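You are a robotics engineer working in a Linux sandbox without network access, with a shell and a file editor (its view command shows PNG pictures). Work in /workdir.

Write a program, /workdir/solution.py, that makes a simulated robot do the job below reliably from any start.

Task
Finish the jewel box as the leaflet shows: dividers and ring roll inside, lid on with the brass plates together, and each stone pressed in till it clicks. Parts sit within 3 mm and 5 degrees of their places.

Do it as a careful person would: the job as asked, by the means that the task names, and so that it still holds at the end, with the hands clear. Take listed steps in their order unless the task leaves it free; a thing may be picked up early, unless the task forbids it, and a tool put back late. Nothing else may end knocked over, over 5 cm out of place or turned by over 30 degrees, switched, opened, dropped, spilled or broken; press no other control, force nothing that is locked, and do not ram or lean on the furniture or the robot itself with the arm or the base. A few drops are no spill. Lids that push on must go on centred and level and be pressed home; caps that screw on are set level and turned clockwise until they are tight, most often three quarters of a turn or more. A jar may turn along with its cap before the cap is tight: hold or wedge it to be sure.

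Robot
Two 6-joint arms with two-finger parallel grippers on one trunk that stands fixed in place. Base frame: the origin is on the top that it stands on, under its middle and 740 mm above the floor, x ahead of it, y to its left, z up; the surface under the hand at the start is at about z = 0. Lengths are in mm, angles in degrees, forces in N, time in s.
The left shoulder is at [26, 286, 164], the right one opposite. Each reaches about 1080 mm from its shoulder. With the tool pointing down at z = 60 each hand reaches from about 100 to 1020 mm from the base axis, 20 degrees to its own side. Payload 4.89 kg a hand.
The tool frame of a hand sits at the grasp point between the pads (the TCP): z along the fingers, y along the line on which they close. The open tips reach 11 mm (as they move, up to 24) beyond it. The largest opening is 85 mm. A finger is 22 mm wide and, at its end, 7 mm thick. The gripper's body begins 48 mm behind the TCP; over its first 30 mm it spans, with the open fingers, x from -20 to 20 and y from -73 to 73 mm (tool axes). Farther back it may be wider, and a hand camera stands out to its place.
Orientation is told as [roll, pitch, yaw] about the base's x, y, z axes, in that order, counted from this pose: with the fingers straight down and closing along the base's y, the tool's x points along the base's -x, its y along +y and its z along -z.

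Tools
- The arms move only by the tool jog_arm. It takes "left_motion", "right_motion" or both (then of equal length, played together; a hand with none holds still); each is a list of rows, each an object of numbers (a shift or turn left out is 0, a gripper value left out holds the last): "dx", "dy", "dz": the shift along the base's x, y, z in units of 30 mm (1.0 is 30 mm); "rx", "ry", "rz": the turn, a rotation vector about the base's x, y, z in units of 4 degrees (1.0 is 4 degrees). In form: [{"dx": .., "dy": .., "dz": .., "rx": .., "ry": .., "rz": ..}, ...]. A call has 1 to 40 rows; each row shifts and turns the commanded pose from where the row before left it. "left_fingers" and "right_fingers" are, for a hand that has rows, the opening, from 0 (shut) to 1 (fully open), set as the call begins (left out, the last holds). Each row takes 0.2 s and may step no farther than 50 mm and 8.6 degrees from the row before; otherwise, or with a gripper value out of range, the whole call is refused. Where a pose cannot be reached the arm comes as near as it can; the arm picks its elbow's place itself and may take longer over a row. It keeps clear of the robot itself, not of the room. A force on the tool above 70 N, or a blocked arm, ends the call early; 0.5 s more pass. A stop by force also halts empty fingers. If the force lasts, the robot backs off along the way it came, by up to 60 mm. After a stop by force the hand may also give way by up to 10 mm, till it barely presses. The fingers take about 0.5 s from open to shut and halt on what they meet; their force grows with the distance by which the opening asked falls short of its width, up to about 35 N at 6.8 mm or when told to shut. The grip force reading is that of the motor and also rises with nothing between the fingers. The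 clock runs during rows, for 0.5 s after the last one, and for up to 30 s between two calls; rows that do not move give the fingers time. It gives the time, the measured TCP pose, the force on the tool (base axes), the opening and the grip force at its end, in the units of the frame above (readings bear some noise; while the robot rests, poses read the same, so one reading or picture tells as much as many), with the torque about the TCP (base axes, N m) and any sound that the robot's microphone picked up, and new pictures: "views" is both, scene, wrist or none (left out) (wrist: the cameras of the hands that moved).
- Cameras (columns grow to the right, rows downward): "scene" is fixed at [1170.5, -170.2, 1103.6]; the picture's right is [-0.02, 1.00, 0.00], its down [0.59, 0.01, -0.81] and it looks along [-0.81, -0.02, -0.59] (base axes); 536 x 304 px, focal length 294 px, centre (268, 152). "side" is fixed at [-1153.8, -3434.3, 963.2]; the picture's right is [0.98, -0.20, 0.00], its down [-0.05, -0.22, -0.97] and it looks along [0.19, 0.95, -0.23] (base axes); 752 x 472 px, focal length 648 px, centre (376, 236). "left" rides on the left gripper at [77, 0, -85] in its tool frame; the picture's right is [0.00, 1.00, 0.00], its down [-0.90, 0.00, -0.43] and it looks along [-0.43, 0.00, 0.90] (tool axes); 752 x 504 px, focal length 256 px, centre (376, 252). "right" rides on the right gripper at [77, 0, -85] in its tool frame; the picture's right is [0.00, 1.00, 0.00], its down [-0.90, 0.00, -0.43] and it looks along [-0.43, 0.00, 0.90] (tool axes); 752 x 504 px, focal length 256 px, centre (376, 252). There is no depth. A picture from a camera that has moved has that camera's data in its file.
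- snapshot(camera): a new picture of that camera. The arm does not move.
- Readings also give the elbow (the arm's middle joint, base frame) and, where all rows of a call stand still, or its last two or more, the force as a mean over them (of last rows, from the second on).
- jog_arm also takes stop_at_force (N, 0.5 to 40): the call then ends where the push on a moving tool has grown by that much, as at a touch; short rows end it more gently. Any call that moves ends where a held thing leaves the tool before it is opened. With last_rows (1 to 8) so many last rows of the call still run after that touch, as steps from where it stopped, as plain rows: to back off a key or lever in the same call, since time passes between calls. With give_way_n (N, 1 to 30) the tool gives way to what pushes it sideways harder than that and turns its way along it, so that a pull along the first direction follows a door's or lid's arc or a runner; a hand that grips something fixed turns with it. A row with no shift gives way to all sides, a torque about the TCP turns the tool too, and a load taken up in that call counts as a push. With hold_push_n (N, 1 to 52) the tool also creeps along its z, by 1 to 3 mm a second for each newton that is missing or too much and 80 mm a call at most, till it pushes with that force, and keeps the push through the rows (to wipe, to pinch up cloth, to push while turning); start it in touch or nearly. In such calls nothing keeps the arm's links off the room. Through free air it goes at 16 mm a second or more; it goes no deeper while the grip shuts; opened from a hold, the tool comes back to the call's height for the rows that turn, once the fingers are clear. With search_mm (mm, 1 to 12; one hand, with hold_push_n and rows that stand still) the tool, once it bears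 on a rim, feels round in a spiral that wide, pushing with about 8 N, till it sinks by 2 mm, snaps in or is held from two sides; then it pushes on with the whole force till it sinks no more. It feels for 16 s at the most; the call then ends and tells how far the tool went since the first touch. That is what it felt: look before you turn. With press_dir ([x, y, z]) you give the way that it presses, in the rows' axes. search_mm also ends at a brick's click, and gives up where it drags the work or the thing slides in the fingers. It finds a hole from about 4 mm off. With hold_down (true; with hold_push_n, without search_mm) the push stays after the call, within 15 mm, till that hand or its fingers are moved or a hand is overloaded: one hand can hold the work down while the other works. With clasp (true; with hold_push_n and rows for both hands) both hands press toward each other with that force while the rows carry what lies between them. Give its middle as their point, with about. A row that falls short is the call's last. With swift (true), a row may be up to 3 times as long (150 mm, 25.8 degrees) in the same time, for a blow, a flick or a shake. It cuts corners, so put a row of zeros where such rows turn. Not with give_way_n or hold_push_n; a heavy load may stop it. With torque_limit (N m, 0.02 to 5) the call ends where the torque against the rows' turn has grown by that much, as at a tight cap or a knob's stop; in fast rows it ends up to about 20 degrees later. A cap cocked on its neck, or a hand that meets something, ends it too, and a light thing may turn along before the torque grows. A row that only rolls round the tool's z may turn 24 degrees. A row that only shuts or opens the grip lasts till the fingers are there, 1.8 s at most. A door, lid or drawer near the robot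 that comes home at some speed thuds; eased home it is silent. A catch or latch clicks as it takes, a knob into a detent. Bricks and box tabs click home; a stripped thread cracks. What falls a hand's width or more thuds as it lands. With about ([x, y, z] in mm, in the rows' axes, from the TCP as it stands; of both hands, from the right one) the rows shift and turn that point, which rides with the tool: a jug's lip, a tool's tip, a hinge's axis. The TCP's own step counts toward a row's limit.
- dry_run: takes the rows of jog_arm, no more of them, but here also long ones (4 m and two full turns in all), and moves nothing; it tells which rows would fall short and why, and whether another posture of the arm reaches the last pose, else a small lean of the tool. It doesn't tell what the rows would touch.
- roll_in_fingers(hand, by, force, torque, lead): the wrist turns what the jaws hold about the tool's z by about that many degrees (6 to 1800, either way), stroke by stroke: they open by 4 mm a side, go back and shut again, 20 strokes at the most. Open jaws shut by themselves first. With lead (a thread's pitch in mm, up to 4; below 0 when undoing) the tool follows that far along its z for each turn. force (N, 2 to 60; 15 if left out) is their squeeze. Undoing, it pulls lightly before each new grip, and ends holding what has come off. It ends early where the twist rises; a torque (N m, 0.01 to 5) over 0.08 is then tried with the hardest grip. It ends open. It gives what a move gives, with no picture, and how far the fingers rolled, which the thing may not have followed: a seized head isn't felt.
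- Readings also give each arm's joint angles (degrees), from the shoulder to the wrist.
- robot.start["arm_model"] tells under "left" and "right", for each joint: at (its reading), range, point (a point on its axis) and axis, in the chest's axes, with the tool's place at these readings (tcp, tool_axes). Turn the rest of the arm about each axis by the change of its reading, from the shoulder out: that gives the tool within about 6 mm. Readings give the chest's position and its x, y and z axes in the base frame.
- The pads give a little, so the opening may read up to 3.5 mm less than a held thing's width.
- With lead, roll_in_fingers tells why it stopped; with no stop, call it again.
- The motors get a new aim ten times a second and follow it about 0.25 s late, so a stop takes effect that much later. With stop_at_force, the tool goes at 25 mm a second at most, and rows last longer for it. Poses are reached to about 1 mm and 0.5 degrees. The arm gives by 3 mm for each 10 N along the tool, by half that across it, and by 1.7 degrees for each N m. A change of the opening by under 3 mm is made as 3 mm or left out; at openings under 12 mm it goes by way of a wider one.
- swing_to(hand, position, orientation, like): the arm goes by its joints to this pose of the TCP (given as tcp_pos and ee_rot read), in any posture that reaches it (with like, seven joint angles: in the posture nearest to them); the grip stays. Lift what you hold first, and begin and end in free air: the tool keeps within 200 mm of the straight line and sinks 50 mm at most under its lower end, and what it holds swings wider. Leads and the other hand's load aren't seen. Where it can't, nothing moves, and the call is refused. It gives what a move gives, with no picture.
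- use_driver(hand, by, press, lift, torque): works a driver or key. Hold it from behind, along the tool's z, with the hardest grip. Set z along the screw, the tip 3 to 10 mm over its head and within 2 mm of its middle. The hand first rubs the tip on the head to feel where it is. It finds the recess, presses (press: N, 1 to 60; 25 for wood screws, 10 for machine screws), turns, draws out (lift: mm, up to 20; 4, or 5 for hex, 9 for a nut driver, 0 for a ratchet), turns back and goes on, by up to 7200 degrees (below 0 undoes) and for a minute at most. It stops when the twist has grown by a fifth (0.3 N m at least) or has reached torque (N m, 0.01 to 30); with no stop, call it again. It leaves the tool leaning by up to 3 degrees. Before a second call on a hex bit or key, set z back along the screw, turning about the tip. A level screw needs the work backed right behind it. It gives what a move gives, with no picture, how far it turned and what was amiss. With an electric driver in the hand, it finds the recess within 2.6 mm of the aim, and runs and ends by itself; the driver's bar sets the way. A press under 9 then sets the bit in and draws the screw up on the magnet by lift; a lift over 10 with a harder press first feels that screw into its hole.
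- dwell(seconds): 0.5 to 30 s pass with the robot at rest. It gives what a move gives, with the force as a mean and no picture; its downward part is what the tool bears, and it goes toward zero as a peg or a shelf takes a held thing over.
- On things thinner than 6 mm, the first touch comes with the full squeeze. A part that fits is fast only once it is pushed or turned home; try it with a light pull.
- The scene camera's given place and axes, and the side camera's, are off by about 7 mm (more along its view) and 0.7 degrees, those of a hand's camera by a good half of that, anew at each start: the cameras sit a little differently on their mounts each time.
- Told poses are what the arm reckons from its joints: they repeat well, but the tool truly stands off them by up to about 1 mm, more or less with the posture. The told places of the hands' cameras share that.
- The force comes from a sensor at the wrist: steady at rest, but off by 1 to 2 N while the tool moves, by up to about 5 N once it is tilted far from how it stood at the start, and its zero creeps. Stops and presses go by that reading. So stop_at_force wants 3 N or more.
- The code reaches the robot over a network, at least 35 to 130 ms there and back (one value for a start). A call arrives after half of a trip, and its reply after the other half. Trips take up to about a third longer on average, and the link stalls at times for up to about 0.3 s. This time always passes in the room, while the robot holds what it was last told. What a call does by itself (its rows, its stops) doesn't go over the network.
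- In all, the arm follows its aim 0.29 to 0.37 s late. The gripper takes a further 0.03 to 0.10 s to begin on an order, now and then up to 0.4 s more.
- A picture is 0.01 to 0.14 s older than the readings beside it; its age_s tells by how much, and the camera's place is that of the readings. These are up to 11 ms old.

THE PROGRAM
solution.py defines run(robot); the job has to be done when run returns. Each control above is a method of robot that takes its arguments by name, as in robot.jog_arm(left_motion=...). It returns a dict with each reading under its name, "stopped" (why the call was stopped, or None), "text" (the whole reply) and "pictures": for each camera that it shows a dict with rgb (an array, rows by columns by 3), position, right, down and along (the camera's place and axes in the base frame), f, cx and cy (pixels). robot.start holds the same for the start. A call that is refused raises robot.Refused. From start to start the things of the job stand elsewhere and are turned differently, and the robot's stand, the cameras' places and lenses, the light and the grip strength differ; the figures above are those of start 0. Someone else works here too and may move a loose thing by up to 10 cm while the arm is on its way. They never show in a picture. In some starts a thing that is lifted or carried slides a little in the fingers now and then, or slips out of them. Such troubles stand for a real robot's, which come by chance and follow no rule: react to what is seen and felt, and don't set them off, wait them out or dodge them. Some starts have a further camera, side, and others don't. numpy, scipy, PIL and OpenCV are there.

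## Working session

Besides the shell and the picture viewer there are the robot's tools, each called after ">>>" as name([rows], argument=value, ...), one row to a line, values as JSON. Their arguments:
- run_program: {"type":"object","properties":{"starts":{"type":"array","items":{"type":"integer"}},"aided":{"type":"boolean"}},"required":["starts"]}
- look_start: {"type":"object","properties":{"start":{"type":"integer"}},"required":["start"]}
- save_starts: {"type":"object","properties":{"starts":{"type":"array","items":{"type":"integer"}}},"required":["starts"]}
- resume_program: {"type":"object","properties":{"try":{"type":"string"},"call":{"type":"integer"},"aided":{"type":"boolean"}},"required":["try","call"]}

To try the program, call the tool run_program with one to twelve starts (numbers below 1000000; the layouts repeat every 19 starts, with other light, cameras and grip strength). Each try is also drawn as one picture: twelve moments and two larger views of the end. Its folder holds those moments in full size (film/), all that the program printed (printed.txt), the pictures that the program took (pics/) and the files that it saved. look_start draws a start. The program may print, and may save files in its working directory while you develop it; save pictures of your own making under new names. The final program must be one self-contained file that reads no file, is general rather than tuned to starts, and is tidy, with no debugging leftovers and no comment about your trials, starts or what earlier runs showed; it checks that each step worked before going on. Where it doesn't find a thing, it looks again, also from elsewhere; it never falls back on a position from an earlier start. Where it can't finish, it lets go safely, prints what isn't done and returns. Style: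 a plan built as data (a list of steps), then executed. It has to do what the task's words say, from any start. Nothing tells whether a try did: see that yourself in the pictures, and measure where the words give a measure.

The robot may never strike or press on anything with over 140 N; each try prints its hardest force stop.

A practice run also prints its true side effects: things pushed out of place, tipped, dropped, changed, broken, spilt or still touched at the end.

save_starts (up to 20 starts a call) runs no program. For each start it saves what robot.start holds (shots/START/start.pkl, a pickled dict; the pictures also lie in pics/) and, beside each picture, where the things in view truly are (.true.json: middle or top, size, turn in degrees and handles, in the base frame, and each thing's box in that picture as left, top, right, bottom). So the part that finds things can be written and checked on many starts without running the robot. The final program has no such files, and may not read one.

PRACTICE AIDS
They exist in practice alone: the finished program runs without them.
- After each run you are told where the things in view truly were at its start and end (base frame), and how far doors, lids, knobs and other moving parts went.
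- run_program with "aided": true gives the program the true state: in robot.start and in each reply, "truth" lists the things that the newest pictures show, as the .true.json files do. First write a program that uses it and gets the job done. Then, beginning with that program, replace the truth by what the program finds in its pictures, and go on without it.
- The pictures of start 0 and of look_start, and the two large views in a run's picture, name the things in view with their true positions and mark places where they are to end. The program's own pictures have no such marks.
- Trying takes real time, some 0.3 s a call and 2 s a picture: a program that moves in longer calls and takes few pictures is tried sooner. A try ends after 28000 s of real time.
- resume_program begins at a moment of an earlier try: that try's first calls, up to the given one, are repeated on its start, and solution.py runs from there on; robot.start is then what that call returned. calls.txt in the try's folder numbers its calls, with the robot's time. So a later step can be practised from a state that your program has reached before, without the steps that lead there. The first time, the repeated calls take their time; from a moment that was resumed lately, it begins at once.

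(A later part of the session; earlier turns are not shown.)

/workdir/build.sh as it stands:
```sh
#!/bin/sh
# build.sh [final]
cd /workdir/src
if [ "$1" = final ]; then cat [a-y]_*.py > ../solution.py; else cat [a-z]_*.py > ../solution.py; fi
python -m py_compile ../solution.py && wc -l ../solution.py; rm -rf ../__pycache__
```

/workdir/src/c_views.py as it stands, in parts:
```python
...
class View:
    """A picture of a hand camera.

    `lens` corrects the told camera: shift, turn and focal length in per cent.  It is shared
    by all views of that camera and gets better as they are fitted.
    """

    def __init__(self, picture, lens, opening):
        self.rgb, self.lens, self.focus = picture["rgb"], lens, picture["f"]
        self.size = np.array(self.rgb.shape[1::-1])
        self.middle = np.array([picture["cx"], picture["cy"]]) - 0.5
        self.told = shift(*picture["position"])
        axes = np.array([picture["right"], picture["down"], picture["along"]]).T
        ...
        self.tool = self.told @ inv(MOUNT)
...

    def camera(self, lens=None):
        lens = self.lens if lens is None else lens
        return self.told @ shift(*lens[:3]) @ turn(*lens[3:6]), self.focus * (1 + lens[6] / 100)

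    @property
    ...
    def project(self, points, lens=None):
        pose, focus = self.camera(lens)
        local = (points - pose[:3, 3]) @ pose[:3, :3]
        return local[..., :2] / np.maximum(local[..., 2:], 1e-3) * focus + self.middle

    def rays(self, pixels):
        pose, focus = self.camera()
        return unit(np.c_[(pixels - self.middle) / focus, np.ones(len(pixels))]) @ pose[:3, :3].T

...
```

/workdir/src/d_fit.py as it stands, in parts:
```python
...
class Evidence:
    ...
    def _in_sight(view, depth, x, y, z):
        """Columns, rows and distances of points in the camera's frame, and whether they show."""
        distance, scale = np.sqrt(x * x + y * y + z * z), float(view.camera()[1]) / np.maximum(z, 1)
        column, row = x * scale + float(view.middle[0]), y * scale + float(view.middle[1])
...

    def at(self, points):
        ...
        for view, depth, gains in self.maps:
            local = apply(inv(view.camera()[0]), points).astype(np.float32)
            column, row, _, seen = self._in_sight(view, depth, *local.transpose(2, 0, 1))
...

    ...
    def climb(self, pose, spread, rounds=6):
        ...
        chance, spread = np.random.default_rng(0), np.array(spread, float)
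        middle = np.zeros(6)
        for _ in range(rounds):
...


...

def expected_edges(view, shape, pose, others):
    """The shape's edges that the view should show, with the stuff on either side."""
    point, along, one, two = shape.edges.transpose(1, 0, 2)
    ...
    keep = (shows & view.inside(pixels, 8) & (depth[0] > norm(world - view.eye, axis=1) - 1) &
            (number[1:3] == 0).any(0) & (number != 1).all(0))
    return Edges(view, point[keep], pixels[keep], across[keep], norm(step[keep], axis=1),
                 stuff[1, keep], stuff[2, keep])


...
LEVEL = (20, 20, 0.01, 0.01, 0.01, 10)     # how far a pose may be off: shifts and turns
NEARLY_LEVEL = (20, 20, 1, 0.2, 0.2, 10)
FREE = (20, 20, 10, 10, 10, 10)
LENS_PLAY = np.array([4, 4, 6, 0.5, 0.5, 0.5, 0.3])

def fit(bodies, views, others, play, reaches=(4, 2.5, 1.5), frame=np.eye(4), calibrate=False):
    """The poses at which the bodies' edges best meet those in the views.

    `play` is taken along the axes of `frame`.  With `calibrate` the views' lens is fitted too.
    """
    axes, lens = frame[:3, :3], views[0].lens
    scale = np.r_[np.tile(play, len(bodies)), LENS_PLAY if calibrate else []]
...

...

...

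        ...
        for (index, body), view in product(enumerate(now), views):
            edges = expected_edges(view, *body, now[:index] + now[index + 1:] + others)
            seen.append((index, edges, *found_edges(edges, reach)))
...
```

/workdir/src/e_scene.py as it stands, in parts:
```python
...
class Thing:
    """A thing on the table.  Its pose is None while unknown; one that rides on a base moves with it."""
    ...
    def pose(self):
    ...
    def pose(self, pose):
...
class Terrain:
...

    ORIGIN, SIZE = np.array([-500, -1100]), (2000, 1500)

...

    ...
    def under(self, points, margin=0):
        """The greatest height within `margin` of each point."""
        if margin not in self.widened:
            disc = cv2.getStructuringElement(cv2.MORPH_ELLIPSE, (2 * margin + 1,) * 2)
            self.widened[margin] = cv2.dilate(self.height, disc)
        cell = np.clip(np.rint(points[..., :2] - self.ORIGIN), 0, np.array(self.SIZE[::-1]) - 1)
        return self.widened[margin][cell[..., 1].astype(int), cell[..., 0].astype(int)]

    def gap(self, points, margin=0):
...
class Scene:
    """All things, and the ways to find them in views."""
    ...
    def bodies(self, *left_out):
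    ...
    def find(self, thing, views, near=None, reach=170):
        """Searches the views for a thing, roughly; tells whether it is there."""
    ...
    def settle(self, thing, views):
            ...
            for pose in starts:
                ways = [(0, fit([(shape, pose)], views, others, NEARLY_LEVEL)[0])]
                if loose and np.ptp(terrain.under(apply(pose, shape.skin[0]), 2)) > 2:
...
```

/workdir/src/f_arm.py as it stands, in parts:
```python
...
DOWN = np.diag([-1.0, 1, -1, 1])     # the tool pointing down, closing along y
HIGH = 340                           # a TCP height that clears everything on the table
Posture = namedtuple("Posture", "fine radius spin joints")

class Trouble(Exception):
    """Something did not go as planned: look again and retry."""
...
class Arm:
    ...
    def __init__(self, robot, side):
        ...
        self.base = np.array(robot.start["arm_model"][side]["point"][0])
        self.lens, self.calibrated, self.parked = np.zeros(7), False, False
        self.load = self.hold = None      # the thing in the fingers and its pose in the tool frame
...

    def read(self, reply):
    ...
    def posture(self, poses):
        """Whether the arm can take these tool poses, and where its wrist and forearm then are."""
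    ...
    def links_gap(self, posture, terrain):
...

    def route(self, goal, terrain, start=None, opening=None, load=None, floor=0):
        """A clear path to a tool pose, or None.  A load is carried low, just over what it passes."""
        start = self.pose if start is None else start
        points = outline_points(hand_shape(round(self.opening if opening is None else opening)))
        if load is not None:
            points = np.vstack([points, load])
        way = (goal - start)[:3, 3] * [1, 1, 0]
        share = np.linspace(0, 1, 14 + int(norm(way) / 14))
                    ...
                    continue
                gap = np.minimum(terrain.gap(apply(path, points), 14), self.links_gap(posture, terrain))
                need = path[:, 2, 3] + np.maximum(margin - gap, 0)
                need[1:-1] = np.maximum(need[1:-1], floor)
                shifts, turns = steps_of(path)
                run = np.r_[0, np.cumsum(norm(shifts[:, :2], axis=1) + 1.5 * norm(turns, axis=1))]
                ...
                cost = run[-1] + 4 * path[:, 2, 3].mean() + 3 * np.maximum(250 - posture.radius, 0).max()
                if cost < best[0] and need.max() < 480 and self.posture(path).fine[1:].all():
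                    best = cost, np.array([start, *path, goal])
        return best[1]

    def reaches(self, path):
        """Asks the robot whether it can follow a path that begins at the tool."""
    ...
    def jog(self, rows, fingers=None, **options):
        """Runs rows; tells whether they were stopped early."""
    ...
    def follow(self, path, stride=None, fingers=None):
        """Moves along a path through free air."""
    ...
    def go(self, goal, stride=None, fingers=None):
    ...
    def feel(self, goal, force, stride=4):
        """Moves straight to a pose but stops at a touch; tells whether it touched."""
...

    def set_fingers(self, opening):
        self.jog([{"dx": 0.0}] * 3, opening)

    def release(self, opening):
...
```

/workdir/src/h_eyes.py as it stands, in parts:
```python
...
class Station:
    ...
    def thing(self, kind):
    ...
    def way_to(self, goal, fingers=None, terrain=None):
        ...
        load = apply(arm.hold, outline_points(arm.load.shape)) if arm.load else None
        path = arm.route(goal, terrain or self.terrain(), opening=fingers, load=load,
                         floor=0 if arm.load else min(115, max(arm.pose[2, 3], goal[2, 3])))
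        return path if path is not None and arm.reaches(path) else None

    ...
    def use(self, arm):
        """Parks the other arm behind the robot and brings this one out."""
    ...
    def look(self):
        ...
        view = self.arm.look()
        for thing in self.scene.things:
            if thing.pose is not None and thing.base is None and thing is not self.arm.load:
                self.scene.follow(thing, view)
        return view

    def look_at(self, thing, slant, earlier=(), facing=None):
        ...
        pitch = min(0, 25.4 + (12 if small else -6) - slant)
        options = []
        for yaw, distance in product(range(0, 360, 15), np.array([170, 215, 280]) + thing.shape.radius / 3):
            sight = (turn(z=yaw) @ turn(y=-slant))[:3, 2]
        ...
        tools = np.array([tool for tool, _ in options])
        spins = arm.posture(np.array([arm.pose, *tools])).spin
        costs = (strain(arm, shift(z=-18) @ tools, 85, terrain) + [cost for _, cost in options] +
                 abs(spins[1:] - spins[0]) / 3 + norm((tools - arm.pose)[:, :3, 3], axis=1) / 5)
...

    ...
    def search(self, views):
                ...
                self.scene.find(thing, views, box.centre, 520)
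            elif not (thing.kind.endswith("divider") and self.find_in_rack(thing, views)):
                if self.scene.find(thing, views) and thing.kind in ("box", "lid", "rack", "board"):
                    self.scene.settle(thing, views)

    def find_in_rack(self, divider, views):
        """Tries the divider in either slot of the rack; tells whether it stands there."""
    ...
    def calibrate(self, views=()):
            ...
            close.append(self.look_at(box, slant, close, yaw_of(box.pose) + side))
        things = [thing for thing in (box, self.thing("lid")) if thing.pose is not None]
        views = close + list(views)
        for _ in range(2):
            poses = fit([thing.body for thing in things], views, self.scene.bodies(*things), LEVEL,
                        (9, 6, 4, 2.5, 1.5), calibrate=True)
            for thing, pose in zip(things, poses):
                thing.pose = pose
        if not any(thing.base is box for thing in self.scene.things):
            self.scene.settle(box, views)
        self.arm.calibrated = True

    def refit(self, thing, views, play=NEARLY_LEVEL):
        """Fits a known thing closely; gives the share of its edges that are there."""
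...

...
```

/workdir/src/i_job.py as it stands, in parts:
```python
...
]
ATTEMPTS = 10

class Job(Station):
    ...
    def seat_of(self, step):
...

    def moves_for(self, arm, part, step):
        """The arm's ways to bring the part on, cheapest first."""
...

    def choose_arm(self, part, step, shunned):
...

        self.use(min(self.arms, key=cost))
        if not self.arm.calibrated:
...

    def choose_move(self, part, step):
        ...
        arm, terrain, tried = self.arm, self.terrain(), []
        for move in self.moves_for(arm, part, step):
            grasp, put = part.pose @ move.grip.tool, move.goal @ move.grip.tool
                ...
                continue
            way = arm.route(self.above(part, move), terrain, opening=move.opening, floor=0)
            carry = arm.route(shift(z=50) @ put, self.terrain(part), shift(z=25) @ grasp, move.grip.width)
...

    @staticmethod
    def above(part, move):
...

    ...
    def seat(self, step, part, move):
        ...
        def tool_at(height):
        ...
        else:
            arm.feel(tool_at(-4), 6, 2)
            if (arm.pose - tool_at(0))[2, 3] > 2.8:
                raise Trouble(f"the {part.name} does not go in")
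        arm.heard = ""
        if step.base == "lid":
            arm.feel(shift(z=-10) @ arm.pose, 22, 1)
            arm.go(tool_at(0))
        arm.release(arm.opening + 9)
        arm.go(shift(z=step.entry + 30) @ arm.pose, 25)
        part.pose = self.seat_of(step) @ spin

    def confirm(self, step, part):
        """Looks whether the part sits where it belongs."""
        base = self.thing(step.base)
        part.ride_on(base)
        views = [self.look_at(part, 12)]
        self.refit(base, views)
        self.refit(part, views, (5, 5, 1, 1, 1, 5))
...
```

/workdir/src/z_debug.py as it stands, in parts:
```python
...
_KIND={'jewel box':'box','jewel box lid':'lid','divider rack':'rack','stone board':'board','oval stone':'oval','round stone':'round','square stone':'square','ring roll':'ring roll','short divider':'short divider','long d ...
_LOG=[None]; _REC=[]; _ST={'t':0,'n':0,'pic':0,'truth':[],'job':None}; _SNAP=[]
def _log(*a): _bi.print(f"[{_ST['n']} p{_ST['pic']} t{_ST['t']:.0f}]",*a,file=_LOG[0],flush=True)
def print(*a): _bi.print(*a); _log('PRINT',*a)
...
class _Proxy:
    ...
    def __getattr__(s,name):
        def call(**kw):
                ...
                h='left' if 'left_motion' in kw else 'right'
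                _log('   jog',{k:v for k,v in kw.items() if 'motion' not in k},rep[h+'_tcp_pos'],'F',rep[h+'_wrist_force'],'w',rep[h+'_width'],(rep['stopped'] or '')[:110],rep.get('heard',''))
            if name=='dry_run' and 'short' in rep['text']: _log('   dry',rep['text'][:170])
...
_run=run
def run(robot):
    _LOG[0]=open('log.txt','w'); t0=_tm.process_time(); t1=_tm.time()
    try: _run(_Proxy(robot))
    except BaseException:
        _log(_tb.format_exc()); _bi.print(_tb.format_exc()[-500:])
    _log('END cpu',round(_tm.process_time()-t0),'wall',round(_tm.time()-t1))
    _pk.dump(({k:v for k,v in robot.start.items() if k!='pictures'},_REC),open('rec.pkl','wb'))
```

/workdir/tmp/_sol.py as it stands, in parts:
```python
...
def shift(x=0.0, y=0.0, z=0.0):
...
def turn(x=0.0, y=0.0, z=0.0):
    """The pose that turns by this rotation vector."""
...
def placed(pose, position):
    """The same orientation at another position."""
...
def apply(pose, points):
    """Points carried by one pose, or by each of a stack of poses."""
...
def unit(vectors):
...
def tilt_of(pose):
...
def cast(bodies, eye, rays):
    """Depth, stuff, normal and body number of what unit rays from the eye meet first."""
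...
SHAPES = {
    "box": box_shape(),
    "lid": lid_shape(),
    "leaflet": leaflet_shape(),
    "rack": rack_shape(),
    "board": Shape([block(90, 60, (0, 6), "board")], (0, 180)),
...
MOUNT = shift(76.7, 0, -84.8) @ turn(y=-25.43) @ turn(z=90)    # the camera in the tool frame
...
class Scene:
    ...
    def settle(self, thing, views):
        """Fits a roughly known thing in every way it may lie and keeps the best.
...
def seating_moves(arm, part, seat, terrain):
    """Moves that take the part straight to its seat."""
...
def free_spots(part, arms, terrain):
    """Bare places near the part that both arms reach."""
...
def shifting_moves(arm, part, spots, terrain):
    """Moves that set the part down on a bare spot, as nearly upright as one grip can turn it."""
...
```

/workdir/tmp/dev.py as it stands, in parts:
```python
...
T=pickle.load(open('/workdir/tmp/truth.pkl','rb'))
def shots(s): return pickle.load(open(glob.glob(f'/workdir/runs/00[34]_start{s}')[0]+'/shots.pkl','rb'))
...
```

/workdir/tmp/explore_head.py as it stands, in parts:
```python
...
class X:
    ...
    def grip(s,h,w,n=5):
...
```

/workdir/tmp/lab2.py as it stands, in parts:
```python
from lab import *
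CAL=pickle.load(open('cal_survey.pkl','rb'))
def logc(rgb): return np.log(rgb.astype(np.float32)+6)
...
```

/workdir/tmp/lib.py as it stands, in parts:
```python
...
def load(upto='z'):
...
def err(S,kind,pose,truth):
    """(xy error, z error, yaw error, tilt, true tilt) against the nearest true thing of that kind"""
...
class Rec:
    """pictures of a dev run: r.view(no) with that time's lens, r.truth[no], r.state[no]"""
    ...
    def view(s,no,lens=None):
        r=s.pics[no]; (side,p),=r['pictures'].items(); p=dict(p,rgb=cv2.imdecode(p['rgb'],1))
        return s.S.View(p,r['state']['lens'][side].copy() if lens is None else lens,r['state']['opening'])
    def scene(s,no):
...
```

View /workdir/tmp/a.png

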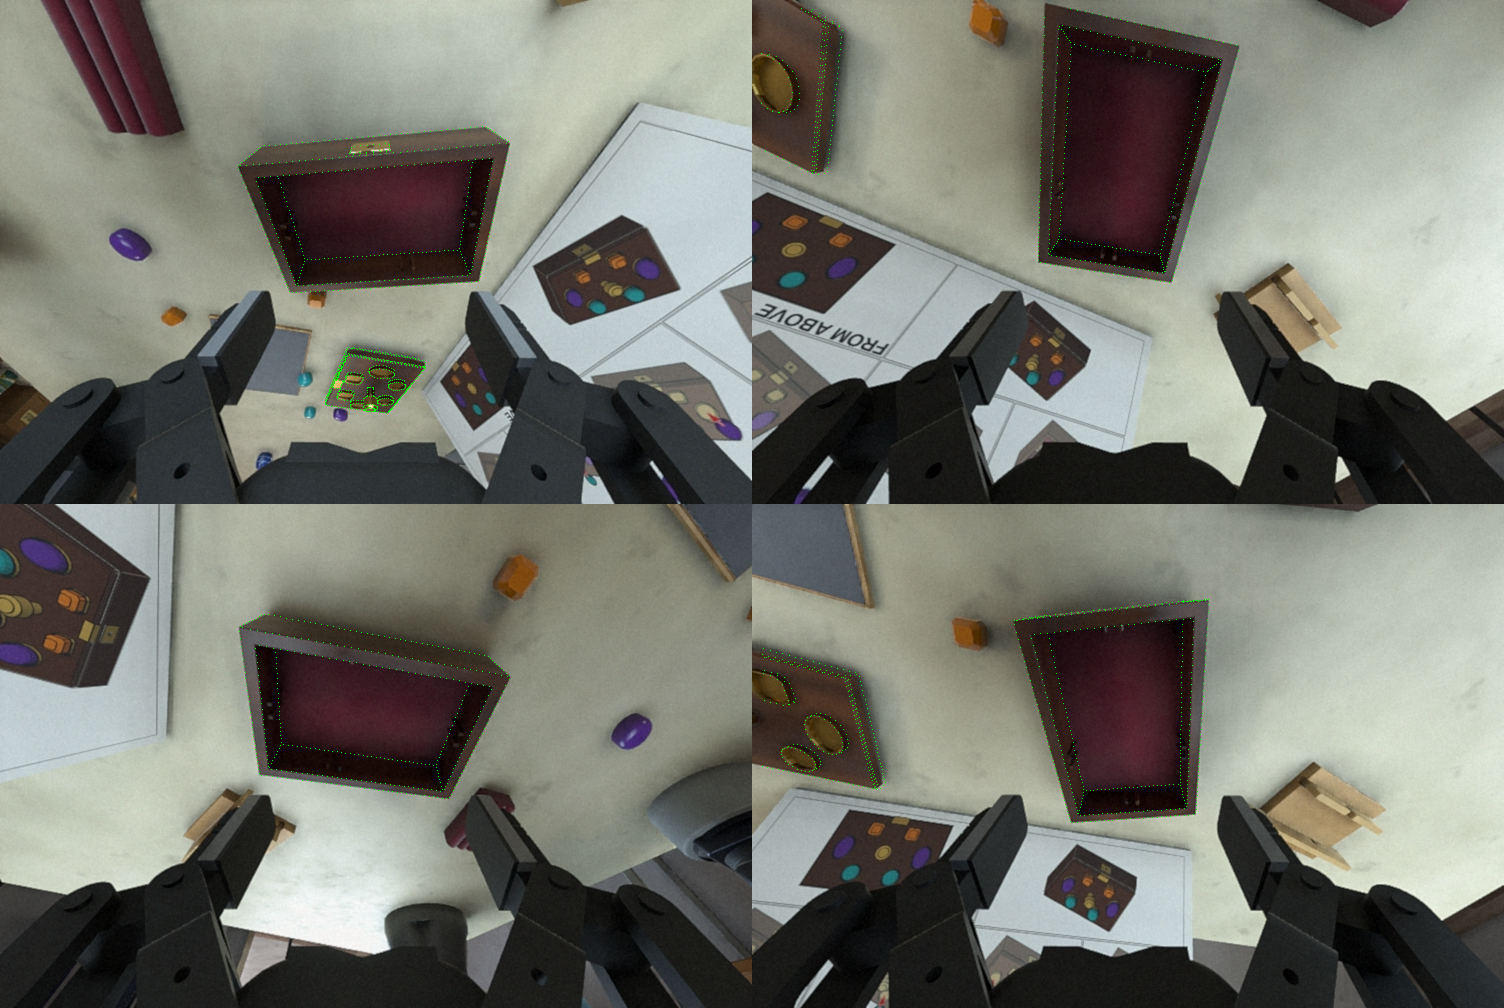

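```bash
cd /workdir && python - <<'EOF'
import re
def sub(f,a,b,n=1):
    s=open('src/'+f).read(); assert s.count(a)>=1,(f,a); open('src/'+f,'w').write(s.replace(a,b) if n==0 else s.replace(a,b,n))
# lens: six values only
sub('c_views.py','''    `lens` corrects the told camera: shift, turn and focal length in per cent.  It is shared
    by all views of that camera and gets better as they are fitted.''','''    `lens` corrects the camera's told place by a shift and a turn.  It is shared by all views
    of that camera and gets better as they are fitted.''')
sub('c_views.py','''        return self.told @ shift(*lens[:3]) @ turn(*lens[3:6]), self.focus * (1 + lens[6] / 100)
''','''        return self.told @ shift(*lens[:3]) @ turn(*lens[3:])
''')
sub('c_views.py','''        pose, focus = self.camera(lens)
        local = (points - pose[:3, 3]) @ pose[:3, :3]
        return local[..., :2] / np.maximum(local[..., 2:], 1e-3) * focus + self.middle''','''        pose = self.camera(lens)
        local = (points - pose[:3, 3]) @ pose[:3, :3]
        return local[..., :2] / np.maximum(local[..., 2:], 1e-3) * self.focus + self.middle''')
sub('c_views.py','''        pose, focus = self.camera()
        return unit(np.c_[(pixels - self.middle) / focus, np.ones(len(pixels))]) @ pose[:3, :3].T''','''        local = np.c_[(pixels - self.middle) / self.focus, np.ones(len(pixels))]
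        return unit(local) @ self.camera()[:3, :3].T''')
sub('c_views.py','picture["rgb"], lens, picture["f"]','picture["rgb"], lens, float(picture["f"])')
sub('d_fit.py','float(view.camera()[1])','view.focus'); sub('d_fit.py','view.camera()[0]','view.camera()',0)
sub('d_fit.py','[4, 4, 6, 0.5, 0.5, 0.5, 0.3]','[4, 4, 6, 0.5, 0.5, 0.5]'); sub('d_fit.py','[-7:]','[-6:]',0)
sub('f_arm.py','np.zeros(7)','np.zeros(6)')
sub('d_fit.py','''def expected_edges(view, shape, pose, others):
''','''def expected_edges(view, shape, pose, others, outline_only=False):
''')
sub('d_fit.py','''            (number[1:3] == 0).any(0) & (number != 1).all(0))
''','''            (number[1:3] == 0).any(0) & (number != 1).all(0))
    if outline_only:
        keep &= (number[1:3] != 0).any(0)
''')
sub('d_fit.py','now[:index] + now[index + 1:] + others)','now[:index] + now[index + 1:] + others, reach > 5)')
sub('d_fit.py','''    `play` is taken along the axes of `frame`.  With `calibrate` the views' lens is fitted too.
''','''    `play` is taken along the axes of `frame`.  With `calibrate` the views' lens is fitted too.
    Edges are sought within each of `reaches` (pixels) in turn, from afar only the outline.
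''')
sub('d_fit.py','NEARLY_LEVEL = (20, 20, 1, 0.2, 0.2, 10)','NEARLY_LEVEL = (20, 20, 0.15, 0.05, 0.05, 10)')
# terrain
sub('e_scene.py','ORIGIN, SIZE = np.array([-500, -1100]), (2000, 1500)','ORIGIN, SIZE = np.array([-200, -750]), (1500, 1100)')
sub('e_scene.py','''        if margin not in self.widened:
            disc = cv2.getStructuringElement(cv2.MORPH_ELLIPSE, (2 * margin + 1,) * 2)
            self.widened[margin] = cv2.dilate(self.height, disc)
        cell = np.clip(np.rint(points[..., :2] - self.ORIGIN), 0, np.array(self.SIZE[::-1]) - 1)
        return self.widened[margin][cell[..., 1].astype(int), cell[..., 0].astype(int)]
''','''        step = 1 + margin // 6
        if margin not in self.widened:
            coarse = cv2.dilate(self.height, np.ones((step, step)))[::step, ::step]
            disc = cv2.getStructuringElement(cv2.MORPH_ELLIPSE, (2 * (margin // step) + 1,) * 2)
            self.widened[margin] = cv2.dilate(coarse, disc)
        column, row = (((points[..., k] - self.ORIGIN[k]) / step + 0.5).astype(int) for k in (0, 1))
        heights = self.widened[margin]
        return heights.ravel()[np.ravel_multi_index((row, column), heights.shape, "clip")]
''')
sub('e_scene.py','ways = [(0, fit([(shape, pose)], views, others, NEARLY_LEVEL)[0])]','ways = [(0, fit([(shape, pose)], views, others, LEVEL)[0])]')
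EOF
cd tmp && sed -i "s/r\['state'\]\['lens'\]\[side\].copy()/r['state']['lens'][side][:6].copy()/" lib.py && cat > t_cal2.py <<'EOF'
from lib import *
np.set_printoptions(suppress=True,precision=2,linewidth=200)
S=load(); ref=pickle.load(open('cal_survey.pkl','rb'))
for s in map(int,sys.argv[1:]):
  sh=shots(s)
  for hand in('left','right'):
    lens=np.zeros(6); vs=[S.View(x['pic'],lens,85) for x in sh if x['hand']==hand]
    t0=time.time()
    sc=S.Scene([S.Thing(k) for k in('box','leaflet','lid','board','rack')])
    for t in sc.things:
        sc.find(t,vs,*( (sc.things[0].centre,520) if t.kind=='leaflet' and sc.things[0].pose is not None else ()))
    th=[t for t in sc.things if t.kind in('box','lid','rack') and t.pose is not None]
    t1=time.time()
    ps=S.fit([t.body for t in th],vs,sc.bodies(*th),S.LEVEL,(12,9,6,4,2.5,1.5),calibrate=True)
    tr=T[s] if isinstance(T[s],list) else list(T[s].values())
    print(s,hand,len(vs),lens-ref[s,hand],[(t.kind,np.round(err(S,t.kind,p,tr)[0],1).item()) for t,p in zip(th,ps)],round(t1-t0,1),round(time.time()-t1,1))
EOF
OMP_NUM_THREADS=1 python t_cal2.py 0 1 2 3 4 5 6 7 8 9 > o1.txt 2>&1 & cd /workdir/tmp; OMP_NUM_THREADS=1 python t_cal2.py 10 11 12 13 14 15 16 17 18 > o2.txt 2>&1; wait; cat o1.txt o2.txt
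```

```text
0 left 3 [-3.02 -4.43 -1.65  0.01 -0.06 -0.1 ] [('box', 6.0), ('lid', 6.3), ('rack', 5.5)] 2.0 0.3
0 right 3 [-5.89 -2.16  0.65 -0.15  0.39  0.13] [('box', 2.4), ('lid', 3.6), ('rack', 8.0)] 1.3 0.3
1 left 3 [-0.55 -5.13 -1.56 -0.38  0.28  0.  ] [('box', 3.4), ('lid', 4.0), ('rack', 3.4)] 1.4 0.3
1 right 3 [-0.56 -3.88 -1.13 -0.19  0.3   0.11] [('box', 3.7), ('lid', 3.5), ('rack', 3.5)] 1.4 0.3
2 left 3 [-0.34 -3.55 -1.75  0.04 -0.04 -0.08] [('box', 4.7), ('lid', 4.2), ('rack', 4.7)] 1.4 0.3
2 right 3 [-1.57  2.58  1.85 -0.07  0.01 -0.04] [('box', 3.6), ('lid', 3.7), ('rack', 3.9)] 1.4 0.3
3 left 3 [-7.13 -0.75 -2.51 -0.52  0.42  0.22] [('box', 3.3), ('lid', 4.8), ('rack', 3.7)] 1.5 0.3
3 right 3 [-0.21 -4.57  0.72 -0.65  0.41  0.25] [('box', 4.5), ('lid', 3.6), ('rack', 4.6)] 1.4 0.3
4 left 3 [-3.18 -3.04 -1.31 -0.36  0.11 -0.1 ] [('box', 2.7), ('lid', 3.4), ('rack', 2.7)] 1.5 0.4
4 right 3 [-2.14  0.47  1.37 -0.16  0.16  0.19] [('box', 2.9), ('lid', 3.7), ('rack', 4.1)] 1.5 0.3
5 left 3 [-1.43 -2.38 -2.53 -0.12 -0.01 -0.01] [('box', 3.0), ('lid', 4.0), ('rack', 1.9)] 1.6 0.3
5 right 3 [-2.66  1.81  0.85  0.02  0.1   0.03] [('box', 1.8), ('lid', 3.1), ('rack', 3.8)] 1.5 0.3
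6 left 3 [-1.98 -0.3  -0.16  0.25 -0.18  0.1 ] [('box', 4.2), ('lid', 4.6), ('rack', 3.5)] 1.5 0.4
6 right 3 [ 3.62  3.15  0.77  0.17 -0.03  0.06] [('box', 5.0), ('lid', 4.2), ('rack', 5.7)] 1.5 0.3
7 left 3 [-1.   -2.8  -2.44 -0.39  0.31  0.11] [('box', 2.1), ('lid', 1.7), ('rack', 2.4)] 1.5 0.3
7 right 3 [-4.18 -1.29 -0.32 -0.04  0.06 -0.04] [('box', 3.8), ('lid', 897.3), ('rack', 10.3)] 1.6 0.4
8 left 3 [ 0.82 -1.64 -1.24  0.07  0.16  0.07] [('box', 3.1), ('lid', 3.9), ('rack', 3.2)] 1.7 0.4
8 right 3 [-5.46 -3.6   1.67 -0.49  0.43  0.23] [('box', 2.7), ('lid', 1.9), ('rack', 3.4)] 1.8 0.4
9 left 3 [-1.74  4.94  3.5  -0.08 -0.1  -0.03] [('box', 6.9), ('lid', 7.0), ('rack', 6.6)] 1.6 0.3
9 right 3 [-1.36  0.21  0.06 -0.04  0.    0.07] [('box', 1.0), ('lid', 1.6), ('rack', 6.9)] 1.6 0.3
10 left 3 [-3.59  5.96  3.47  0.27 -0.15  0.02] [('box', 6.6), ('lid', 6.5), ('rack', 6.0)] 2.0 0.3
10 right 3 [ 2.77 -0.03  1.92  0.08  0.13  0.19] [('box', 4.3), ('lid', 3.5), ('rack', 4.7)] 1.2 0.3
11 left 3 [-3.65  2.05  0.56  0.11  0.04 -0.01] [('box', 3.8), ('lid', 3.5), ('rack', 3.8)] 1.4 0.3
11 right 3 [ 4.47  4.59  3.04  0.04  0.13 -0.08] [('box', 6.5), ('lid', 6.6), ('rack', 12.1)] 1.4 0.3
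12 left 3 [ 2.49 -0.61 -0.7   0.38 -0.11 -0.14] [('box', 3.8), ('rack', 4.2)] 1.4 0.2
12 right 3 [-0.98 -0.66  0.83 -0.25  0.08 -0.  ] [('box', 0.8), ('lid', 1.8), ('rack', 2.2)] 1.4 0.3
13 left 3 [ 0.53 -0.93 -1.59 -0.34  0.37  0.17] [('box', 4.3), ('lid', 3.7), ('rack', 4.9)] 1.4 0.3
13 right 3 [-0.83  0.83  1.84 -0.15  0.21  0.06] [('box', 2.3), ('lid', 2.3), ('rack', 2.4)] 1.3 0.3
14 left 3 [-1.56  0.6   1.08 -0.03 -0.05 -0.02] [('box', 2.2), ('lid', 1.9), ('rack', 2.7)] 1.3 0.3
14 right 3 [-0.93  0.62  0.32  0.05 -0.01  0.03] [('box', 1.2), ('lid', 1.1), ('rack', 1.3)] 1.3 0.3
15 left 3 [-4.92  2.74  1.82  0.61 -0.04 -0.03] [('box', 5.3), ('lid', 5.4), ('rack', 5.3)] 1.3 0.3
15 right 3 [-1.19  0.51  4.93  0.47  0.68  0.09] [('box', 3.7), ('lid', 3.3), ('rack', 4.6)] 1.4 0.3
16 left 3 [ 0.27  0.67  0.44 -0.1   0.07  0.05] [('box', 1.9), ('lid', 2.1), ('rack', 2.6)] 1.4 0.3
16 right 3 [-5.38  1.    0.96 -0.13  0.31  0.25] [('box', 3.1), ('lid', 3.2), ('rack', 3.0)] 1.3 0.3
17 left 3 [ 1.75  0.11  1.6  -0.01 -0.17 -0.09] [('box', 1.2), ('lid', 1.4), ('rack', 1.4)] 1.3 0.3
17 right 3 [-4.01 -2.05  0.84 -0.33  0.08  0.08] [('box', 3.2), ('lid', 3.7), ('rack', 4.3)] 1.3 0.3
18 left 3 [-0.46 -0.7   0.27 -0.14  0.04 -0.03] [('box', 1.1), ('lid', 0.6), ('rack', 1.2)] 1.2 0.3
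18 right 3 [-0.33  0.45 -0.02  0.11  0.03  0.02] [('box', 0.8), ('lid', 0.7), ('rack', 1.0)] 1.4 0.3
```

```bash
cd /workdir/tmp && cat > t_cal.py <<'EOF'
from lib import *
np.set_printoptions(suppress=True,precision=2,linewidth=200)
S=load(); r=Rec(S,'009')
true=np.array([2.71,4.09,6.04,.22,-.1,-.2]); lens=true.copy(); vs=[r.view(k,lens) for k in range(1,9)]
box=S.SHAPES['box']; lid=S.SHAPES['lid']; pb=r.true(5,'box')[0]; pl=r.true(2,'lid')[0]
rng=np.random.default_rng(1)
for i in range(14):
    e=rng.normal(size=6)*[6,6,7,.7,.7,.7]; lens[:]=true+e; t0=time.time()
    p=S.fit([(box,pb)],vs[:4],[],S.LEVEL,(14,9,6,3))[0]
    p=S.fit([(box,p@S.turn(z=180*(i%2)))],vs,[],S.LEVEL,(22,15,10,7,5,3,1.5),calibrate=True)[0]; print(e,lens-true,(p-pb)[:2,3],round(time.time()-t0,1))
EOF
OMP_NUM_THREADS=1 python t_cal.py
```

```text
[ 2.07  4.93  2.31 -0.91  0.63  0.31] [-0.04 -0.06  0.03 -0.01  0.    0.06] [-0.32  0.45] 1.2
[-3.22  3.49  2.55  0.21  0.02  0.38] [-0.03 -0.06  0.03 -0.01 -0.    0.06] [-0.32  0.46] 0.3
[-4.42 -0.98 -3.37  0.42  0.03 -0.2 ] [-0.04 -0.06  0.03 -0.01  0.    0.06] [-0.32  0.45] 0.3
[-4.69 -1.54  0.06 -0.19  0.91  0.7 ] [-0.03 -0.06  0.03 -0.01 -0.    0.06] [-0.32  0.46] 0.3
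[-16.27 -11.33  -1.22  -0.3    0.15   0.15] [-2.53 -5.88 -1.88 -0.76 -0.22  0.04] [-2.08 -3.71] 0.3
[12.71 -6.67 -2.64  1.43  0.45  0.46] [-0.03 -0.06  0.03 -0.01 -0.    0.06] [-0.32  0.46] 0.4
[-3.08 -9.89  1.17  0.08 -0.86 -0.48] [-0.04 -0.06  0.03 -0.01  0.    0.06] [-0.32  0.45] 0.4
[-0.43 -5.67 -0.69  0.07  0.02 -0.35] [-0.03 -0.06  0.03 -0.01 -0.    0.06] [-0.32  0.46] 0.4
[ 3.56  5.35  2.25 -0.57  0.51 -0.35] [-0.04 -0.06  0.03 -0.01  0.    0.06] [-0.32  0.45] 0.4
[ 5.27 -6.43  6.4  -0.01 -0.87 -0.22] [-0.03 -0.06  0.03 -0.01 -0.    0.06] [-0.32  0.46] 0.4
[ 0.32  1.64 -6.88 -0.78  0.14 -0.33] [-0.04 -0.06  0.03 -0.01  0.    0.06] [-0.32  0.45] 0.4
[  1.41   4.56 -11.54   0.18   0.86  -0.21] [-0.03 -0.06  0.03 -0.01 -0.    0.06] [-0.32  0.46] 0.4
[-4.86  4.51  1.77  0.63 -0.24 -1.04] [-0.04 -0.06  0.03 -0.01  0.    0.06] [-0.32  0.45] 0.4
[-0.66 -2.67  5.43  0.14 -1.14 -0.84] [-0.03 -0.06  0.03 -0.01 -0.    0.06] [-0.32  0.46] 0.4
```

```bash
cd /workdir && python - <<'EOF'
def sub(f,a,b,n=1):
    s=open('src/'+f).read(); assert s.count(a)>=1,(f,a); open('src/'+f,'w').write(s.replace(a,b) if n==0 else s.replace(a,b,n))
def cut(f,a,b,new):
    s=open('src/'+f).read(); i=s.index(a); j=s.index(b,i) if b else len(s); open('src/'+f,'w').write(s[:i]+new+s[j:])
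sub('h_eyes.py','''        for thing in self.scene.things:
            if thing.pose is not None and thing.base is None and thing is not self.arm.load:
                self.scene.follow(thing, view)
''','''        for thing in self.scene.things if self.arm.calibrated else ():
            if thing.pose is not None and thing.base is None and thing is not self.arm.load:
                self.scene.follow(thing, view)
''')
cut('h_eyes.py','        options = []\n        for yaw, distance','        spins = arm.posture','''        yaws = np.arange(0, 360, 15)
        sights = np.array([(turn(z=yaw) @ turn(y=-slant))[:3, 2] for yaw in yaws])
        faults = 400.0 * (cast(others, target + [0, 0, 4], sights)[0] < 250)
        for view in earlier:
            faults += 900 * np.maximum(sights @ unit(view.eye - target) - 0.7, 0)
        if facing is not None:
            faults += 900 * (1 - abs(np.cos(np.radians(yaws - facing))))
        distances = np.array([170, 215, 280]) + thing.shape.radius / 3
        tools = np.array([shift(*target + distance * sight) @ turn(z=yaw) @ turn(y=pitch) @ DOWN @
                          shift(*-MOUNT[:3, 3])
                          for yaw, sight in zip(yaws, sights) for distance in distances])
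''')
sub('h_eyes.py','[cost for _, cost in options] +','np.add.outer(faults, distances).ravel() +')
cut('h_eyes.py','        things = [thing for thing in (box','    def refit','''        views = close + list(views)
        for reaches in ((22, 15, 10, 7, 5), (9, 6, 4, 2.5, 1.5)):
            box.pose = fit([box.body], views, self.scene.bodies(box), LEVEL, reaches, calibrate=True)[0]
        if not any(thing.base is box for thing in self.scene.things):
            self.scene.settle(box, views)
        self.arm.calibrated = True

''')
sub('h_eyes.py','''            elif not (thing.kind.endswith("divider") and self.find_in_rack(thing, views)):
                if self.scene.find(thing, views) and thing.kind in ("box", "lid", "rack", "board"):
                    self.scene.settle(thing, views)
''','''            elif not (thing.kind.endswith("divider") and self.find_in_rack(thing, views)):
                if self.scene.find(thing, views) and thing.kind in ("box", "lid", "rack", "board"):
                    self.scene.settle(thing, views)
''')
sub('h_eyes.py','''        path = arm.route(goal, terrain or self.terrain(), opening=fingers, load=load,
                         floor=0 if arm.load else min(115, max(arm.pose[2, 3], goal[2, 3])))
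''','''        path = arm.route(goal, terrain or self.terrain(), opening=fingers, load=load)
''')
sub('f_arm.py','''    def route(self, goal, terrain, start=None, opening=None, load=None, floor=0):
        """A clear path to a tool pose, or None.  A load is carried low, just over what it passes."""''','''    def route(self, goal, terrain, start=None, opening=None, load=None):
        """A clear path to a tool pose, or None.  It passes over what is known and over CLEAR."""''')
sub('f_arm.py','''            if load is not None:
                straight[1:-1, 2, 3] = min(start[2, 3], goal[2, 3])
''','')
sub('f_arm.py','''                gap = np.minimum(terrain.gap(apply(path, points), 14), self.links_gap(posture, terrain))
                need = path[:, 2, 3] + np.maximum(margin - gap, 0)
                need[1:-1] = np.maximum(need[1:-1], floor)
''','''                swept = apply(path, points)
                gap = np.minimum(terrain.gap(swept, 14), self.links_gap(posture, terrain))
                lack = np.maximum(margin - gap, CLEAR - swept[..., 2].min(1))
                need = path[:, 2, 3] + np.maximum(lack, 0)
''')
sub('f_arm.py','''Posture = namedtuple''','''CLEAR = 58                           # the height that hand and load keep to on their way
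Posture = namedtuple''')
sub('f_arm.py','''                if cost < best[0] and need.max() < 480 and self.posture(path).fine[1:].all():
                    best = cost, np.array([start, *path, goal])
''','''                if cost < best[0] and need.max() < 480 and self.posture(path).fine[1:].all():
                    best = cost, np.array([start, *path, goal])
                    if not bulge and posture.radius.min() > 250 and need.max() < max(need[0], need[-1]) + 60:
                        break
''')
sub('i_job.py',', opening=move.opening, floor=0)',', opening=move.opening)')
cut('i_job.py','    def moves_for','        self.use(min','''    def moves_for(self, arm, part, step, final):
        """The arm's ways to bring the part to its seat, or else to a better place; cheapest first."""
        terrain = self.terrain(part)
        if not final:
            moves = shifting_moves(arm, part, free_spots(part, self.arms, terrain), terrain)
        elif tilt_of(part.pose) < 6:
            moves = seating_moves(arm, part, self.seat_of(step), terrain)
        else:
            moves = []
        return sorted(moves, key=lambda move: move.cost)

    def choose_arm(self, part, step, shunned):
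        def cost(arm):
            moves = self.moves_for(arm, part, step, True)
            detour = 0 if moves else 200
            moves = moves or self.moves_for(arm, part, step, False)
            return ((moves[0].cost + detour if moves else 2000) + 70 * (arm is not self.arm) +
                    300 * shunned.count(arm))

''')
cut('i_job.py','        for move in self.moves_for(arm, part, step):','    @staticmethod','''        for move in (move for final in (True, False) for move in self.moves_for(arm, part, step, final)[:40]):
            grasp, put = part.pose @ move.grip.tool, move.goal @ move.grip.tool
            if any(norm(grasp - other) < 0.01 for other in tried):
                continue
            way = arm.route(self.above(part, move), terrain, opening=move.opening)
            carry = arm.route(shift(z=50) @ put, terrain, shift(z=25) @ grasp, move.grip.width)
            if way is None or carry is None:
                continue
            if arm.reaches(np.array([*way[::4], way[-1], grasp, *carry[::4], carry[-1], put])):
                return move, way
            tried.append(grasp)
        raise Trouble(f"the {part.name} is out of reach")

''')
cut('i_job.py','''        else:
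            arm.feel(tool_at(-4), 6, 2)''','        arm.release(arm.opening + 9)','''        else:
            arm.heard = ""
            arm.feel(tool_at(-4), 6, 2)
            if (arm.pose - tool_at(0))[2, 3] > 2.8:
                arm.search()
            if (arm.pose - tool_at(0))[2, 3] > 2.8:
                arm.feel(tool_at(-4), 6, 2)
            if (arm.pose - tool_at(0))[2, 3] > 2.8:
                raise Trouble(f"the {part.name} does not go in")
            if step.base == "lid":
                arm.press(True)
            elif step.kind == "lid":
                arm.press(False)
''')
sub('f_arm.py','''    def set_fingers(self''','''    def search(self):
        """Feels round for the hole that the held part is to go into."""
        self.jog([{"dx": 0.0}] * 2, hold_push_n=10, search_mm=4, press_dir=[0, 0, -1])

    def press(self, till_click):
        """Presses straight down on what the hand is on, harder and harder if a click is due."""
        start = self.pose
        for force in (18, 28, 38) if till_click else (15,):
            if not (till_click and "snap" in self.heard):
                self.feel(shift(z=-force / 3 - 5) @ self.pose, force, 1.5)
        self.go(placed(start, [*start[:2, 3], max(self.pose[2, 3], start[2, 3] - 1)]))
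        return "snap" in self.heard

    def set_fingers(self''')
sub('i_job.py','ATTEMPTS = 10','ATTEMPTS = 4')
sub('z_debug.py','''    try: _run(_Proxy(robot))''','''    import cProfile,pstats; pr=cProfile.Profile(_tm.process_time)
    try: pr.runcall(_run,_Proxy(robot)) if _PROFILE else _run(_Proxy(robot))''')
sub('z_debug.py','''    _log('END cpu''','''    if _PROFILE: pstats.Stats(pr,stream=open('prof.txt','w')).sort_stats('cumtime').print_stats(60)
    _log('END cpu''')
sub('z_debug.py','_LOG=[None];','_PROFILE=True; _LOG=[None];')
sub('z_debug.py',"(rep['stopped'] or '')[:110]","(rep['stopped'] or '').replace('the force on the tool changed by as much as was asked; the commanded pose now li','TOUCH')[:70 if 'stop_at_force' in kw else 250],rep['text'][-250:].replace('\\n','|') if 'search_mm' in kw else ''")
EOF
./build.sh
```

```text
1725 ../solution.py
```

>>> run_program(starts=[0,4], aided=true)

```text
start 0: the program ran to its end; ended at 232 s after 149 calls; force stops 0; side effects: none; picture: runs/010_start0/film.png
truly, at the start (base frame, mm): jewel box middle [365.0, 87.0, 21.0], turned -160.0 degrees; short divider middle [394.0, 314.0, 17.0], turned -106.0 degrees; long divider middle [444.0, 300.0, 17.0], turned -106.0 degrees; ring roll middle [194.0, 144.0, 12.0], turned 101.0 degrees; jewel box lid middle [435.0, -199.0, 23.0], turned -92.0 degrees; oval stone middle [413.0, -333.0, 8.0], turned -126.0 degrees; leaflet middle [611.0, 0.0, 133.0], turned -88.0 degrees; scrap tray middle [415.0, -590.0, 11.0], turned -90.0 degrees; divider rack middle [419.0, 307.0, 6.0], turned -106.0 degrees; leaflet middle [617.0, -790.0, 133.0], turned -90.0 degrees
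truly, at the end (base frame, mm): jewel box middle [366.0, 88.0, 21.0], turned -160.0 degrees; ring roll middle [350.0, 56.0, 20.0], turned -160.0 degrees; jewel box lid middle [366.0, 88.0, 58.0], turned -159.0 degrees; oval stone middle [159.0, -8.0, 8.0], turned -144.0 degrees; oval stone middle [413.0, -333.0, 8.0], turned -126.0 degrees; round stone middle [339.0, -211.0, 11.0], turned 97.0 degrees; round stone middle [359.0, -338.0, 8.0], turned 150.0 degrees; square stone middle [331.0, -34.0, 7.0], turned 4.0 degrees; leaflet middle [611.0, 0.0, 133.0], turned -88.0 degrees; divider rack middle [419.0, 307.0, 6.0], turned -106.0 degrees; stone board middle [273.0, -190.0, 3.0], turned -90.0 degrees
                                              ~~~~~~~~^^^^^^^
  File "solution.py", line 641, in poses_of
    return [nudged(pose, np.r_[axes @ change[:3], axes @ change[3:]], shape.centre)
            ~~~~~~^^^^^^^^^^^^^^^^^^^^^^^^^^^^^^^^^^^^^^^^^^^^^^^^^^^^^^^^^^^^^^^^^
  File "solution.py", line 55, in nudged
    at = apply(pose, np.asarray(pivot, float))
  File "solution.py", line 48, in apply
    if pose.ndim == 3:
       ^^^^^^^^^
AttributeError: 'NoneType' object has no attribute 'ndim'

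start 4: the program ran to its end; ended at 261 s after 165 calls; force stops 0; side effects: none; picture: runs/010_start4/film.png
truly, at the start (base frame, mm): jewel box middle [335.0, 82.0, 21.0], turned -95.0 degrees; short divider middle [370.0, 347.0, 17.0], turned -59.0 degrees; long divider middle [414.0, 374.0, 17.0], turned -59.0 degrees; ring roll middle [171.0, 283.0, 12.0], turned -41.0 degrees; jewel box lid middle [564.0, -168.0, 23.0], turned 75.0 degrees; oval stone middle [428.0, -46.0, 8.0], turned 14.0 degrees; round stone middle [341.0, 237.0, 8.0], turned 32.0 degrees; square stone middle [447.0, 74.0, 7.0], turned 55.0 degrees; leaflet middle [596.0, 193.0, 133.0], turned -89.0 degrees; divider rack middle [392.0, 361.0, 6.0], turned -59.0 degrees; stone board middle [273.0, -140.0, 3.0], turned -90.0 degrees
truly, at the end (base frame, mm): jewel box middle [335.0, 82.0, 21.0], turned -94.0 degrees; short divider middle [336.0, 104.0, 21.0], turned -4.0 degrees; long divider middle [335.0, 81.0, 21.0], turned -95.0 degrees; jewel box lid middle [335.0, 82.0, 58.0], turned -94.0 degrees; oval stone middle [428.0, -46.0, 8.0], turned 14.0 degrees; oval stone middle [213.0, 16.0, 8.0], turned -89.0 degrees; round stone middle [141.0, 46.0, 8.0], turned 24.0 degrees; round stone middle [341.0, 237.0, 8.0], turned 32.0 degrees; square stone middle [117.0, -169.0, 7.0], turned 74.0 degrees; square stone middle [447.0, 74.0, 7.0], turned 55.0 degrees; stone board middle [273.0, -140.0, 3.0], turned -90.0 degrees; leaflet middle [596.0, 193.0, 133.0], turned -89.0 degrees; divider rack middle [392.0, 361.0, 6.0], turned -59.0 degrees
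                                              ~~~~~~~~^^^^^^^
  File "solution.py", line 641, in poses_of
    return [nudged(pose, np.r_[axes @ change[:3], axes @ change[3:]], shape.centre)
            ~~~~~~^^^^^^^^^^^^^^^^^^^^^^^^^^^^^^^^^^^^^^^^^^^^^^^^^^^^^^^^^^^^^^^^^
  File "solution.py", line 55, in nudged
    at = apply(pose, np.asarray(pivot, float))
  File "solution.py", line 48, in apply
    if pose.ndim == 3:
       ^^^^^^^^^
AttributeError: 'NoneType' object has no attribute 'ndim'
```

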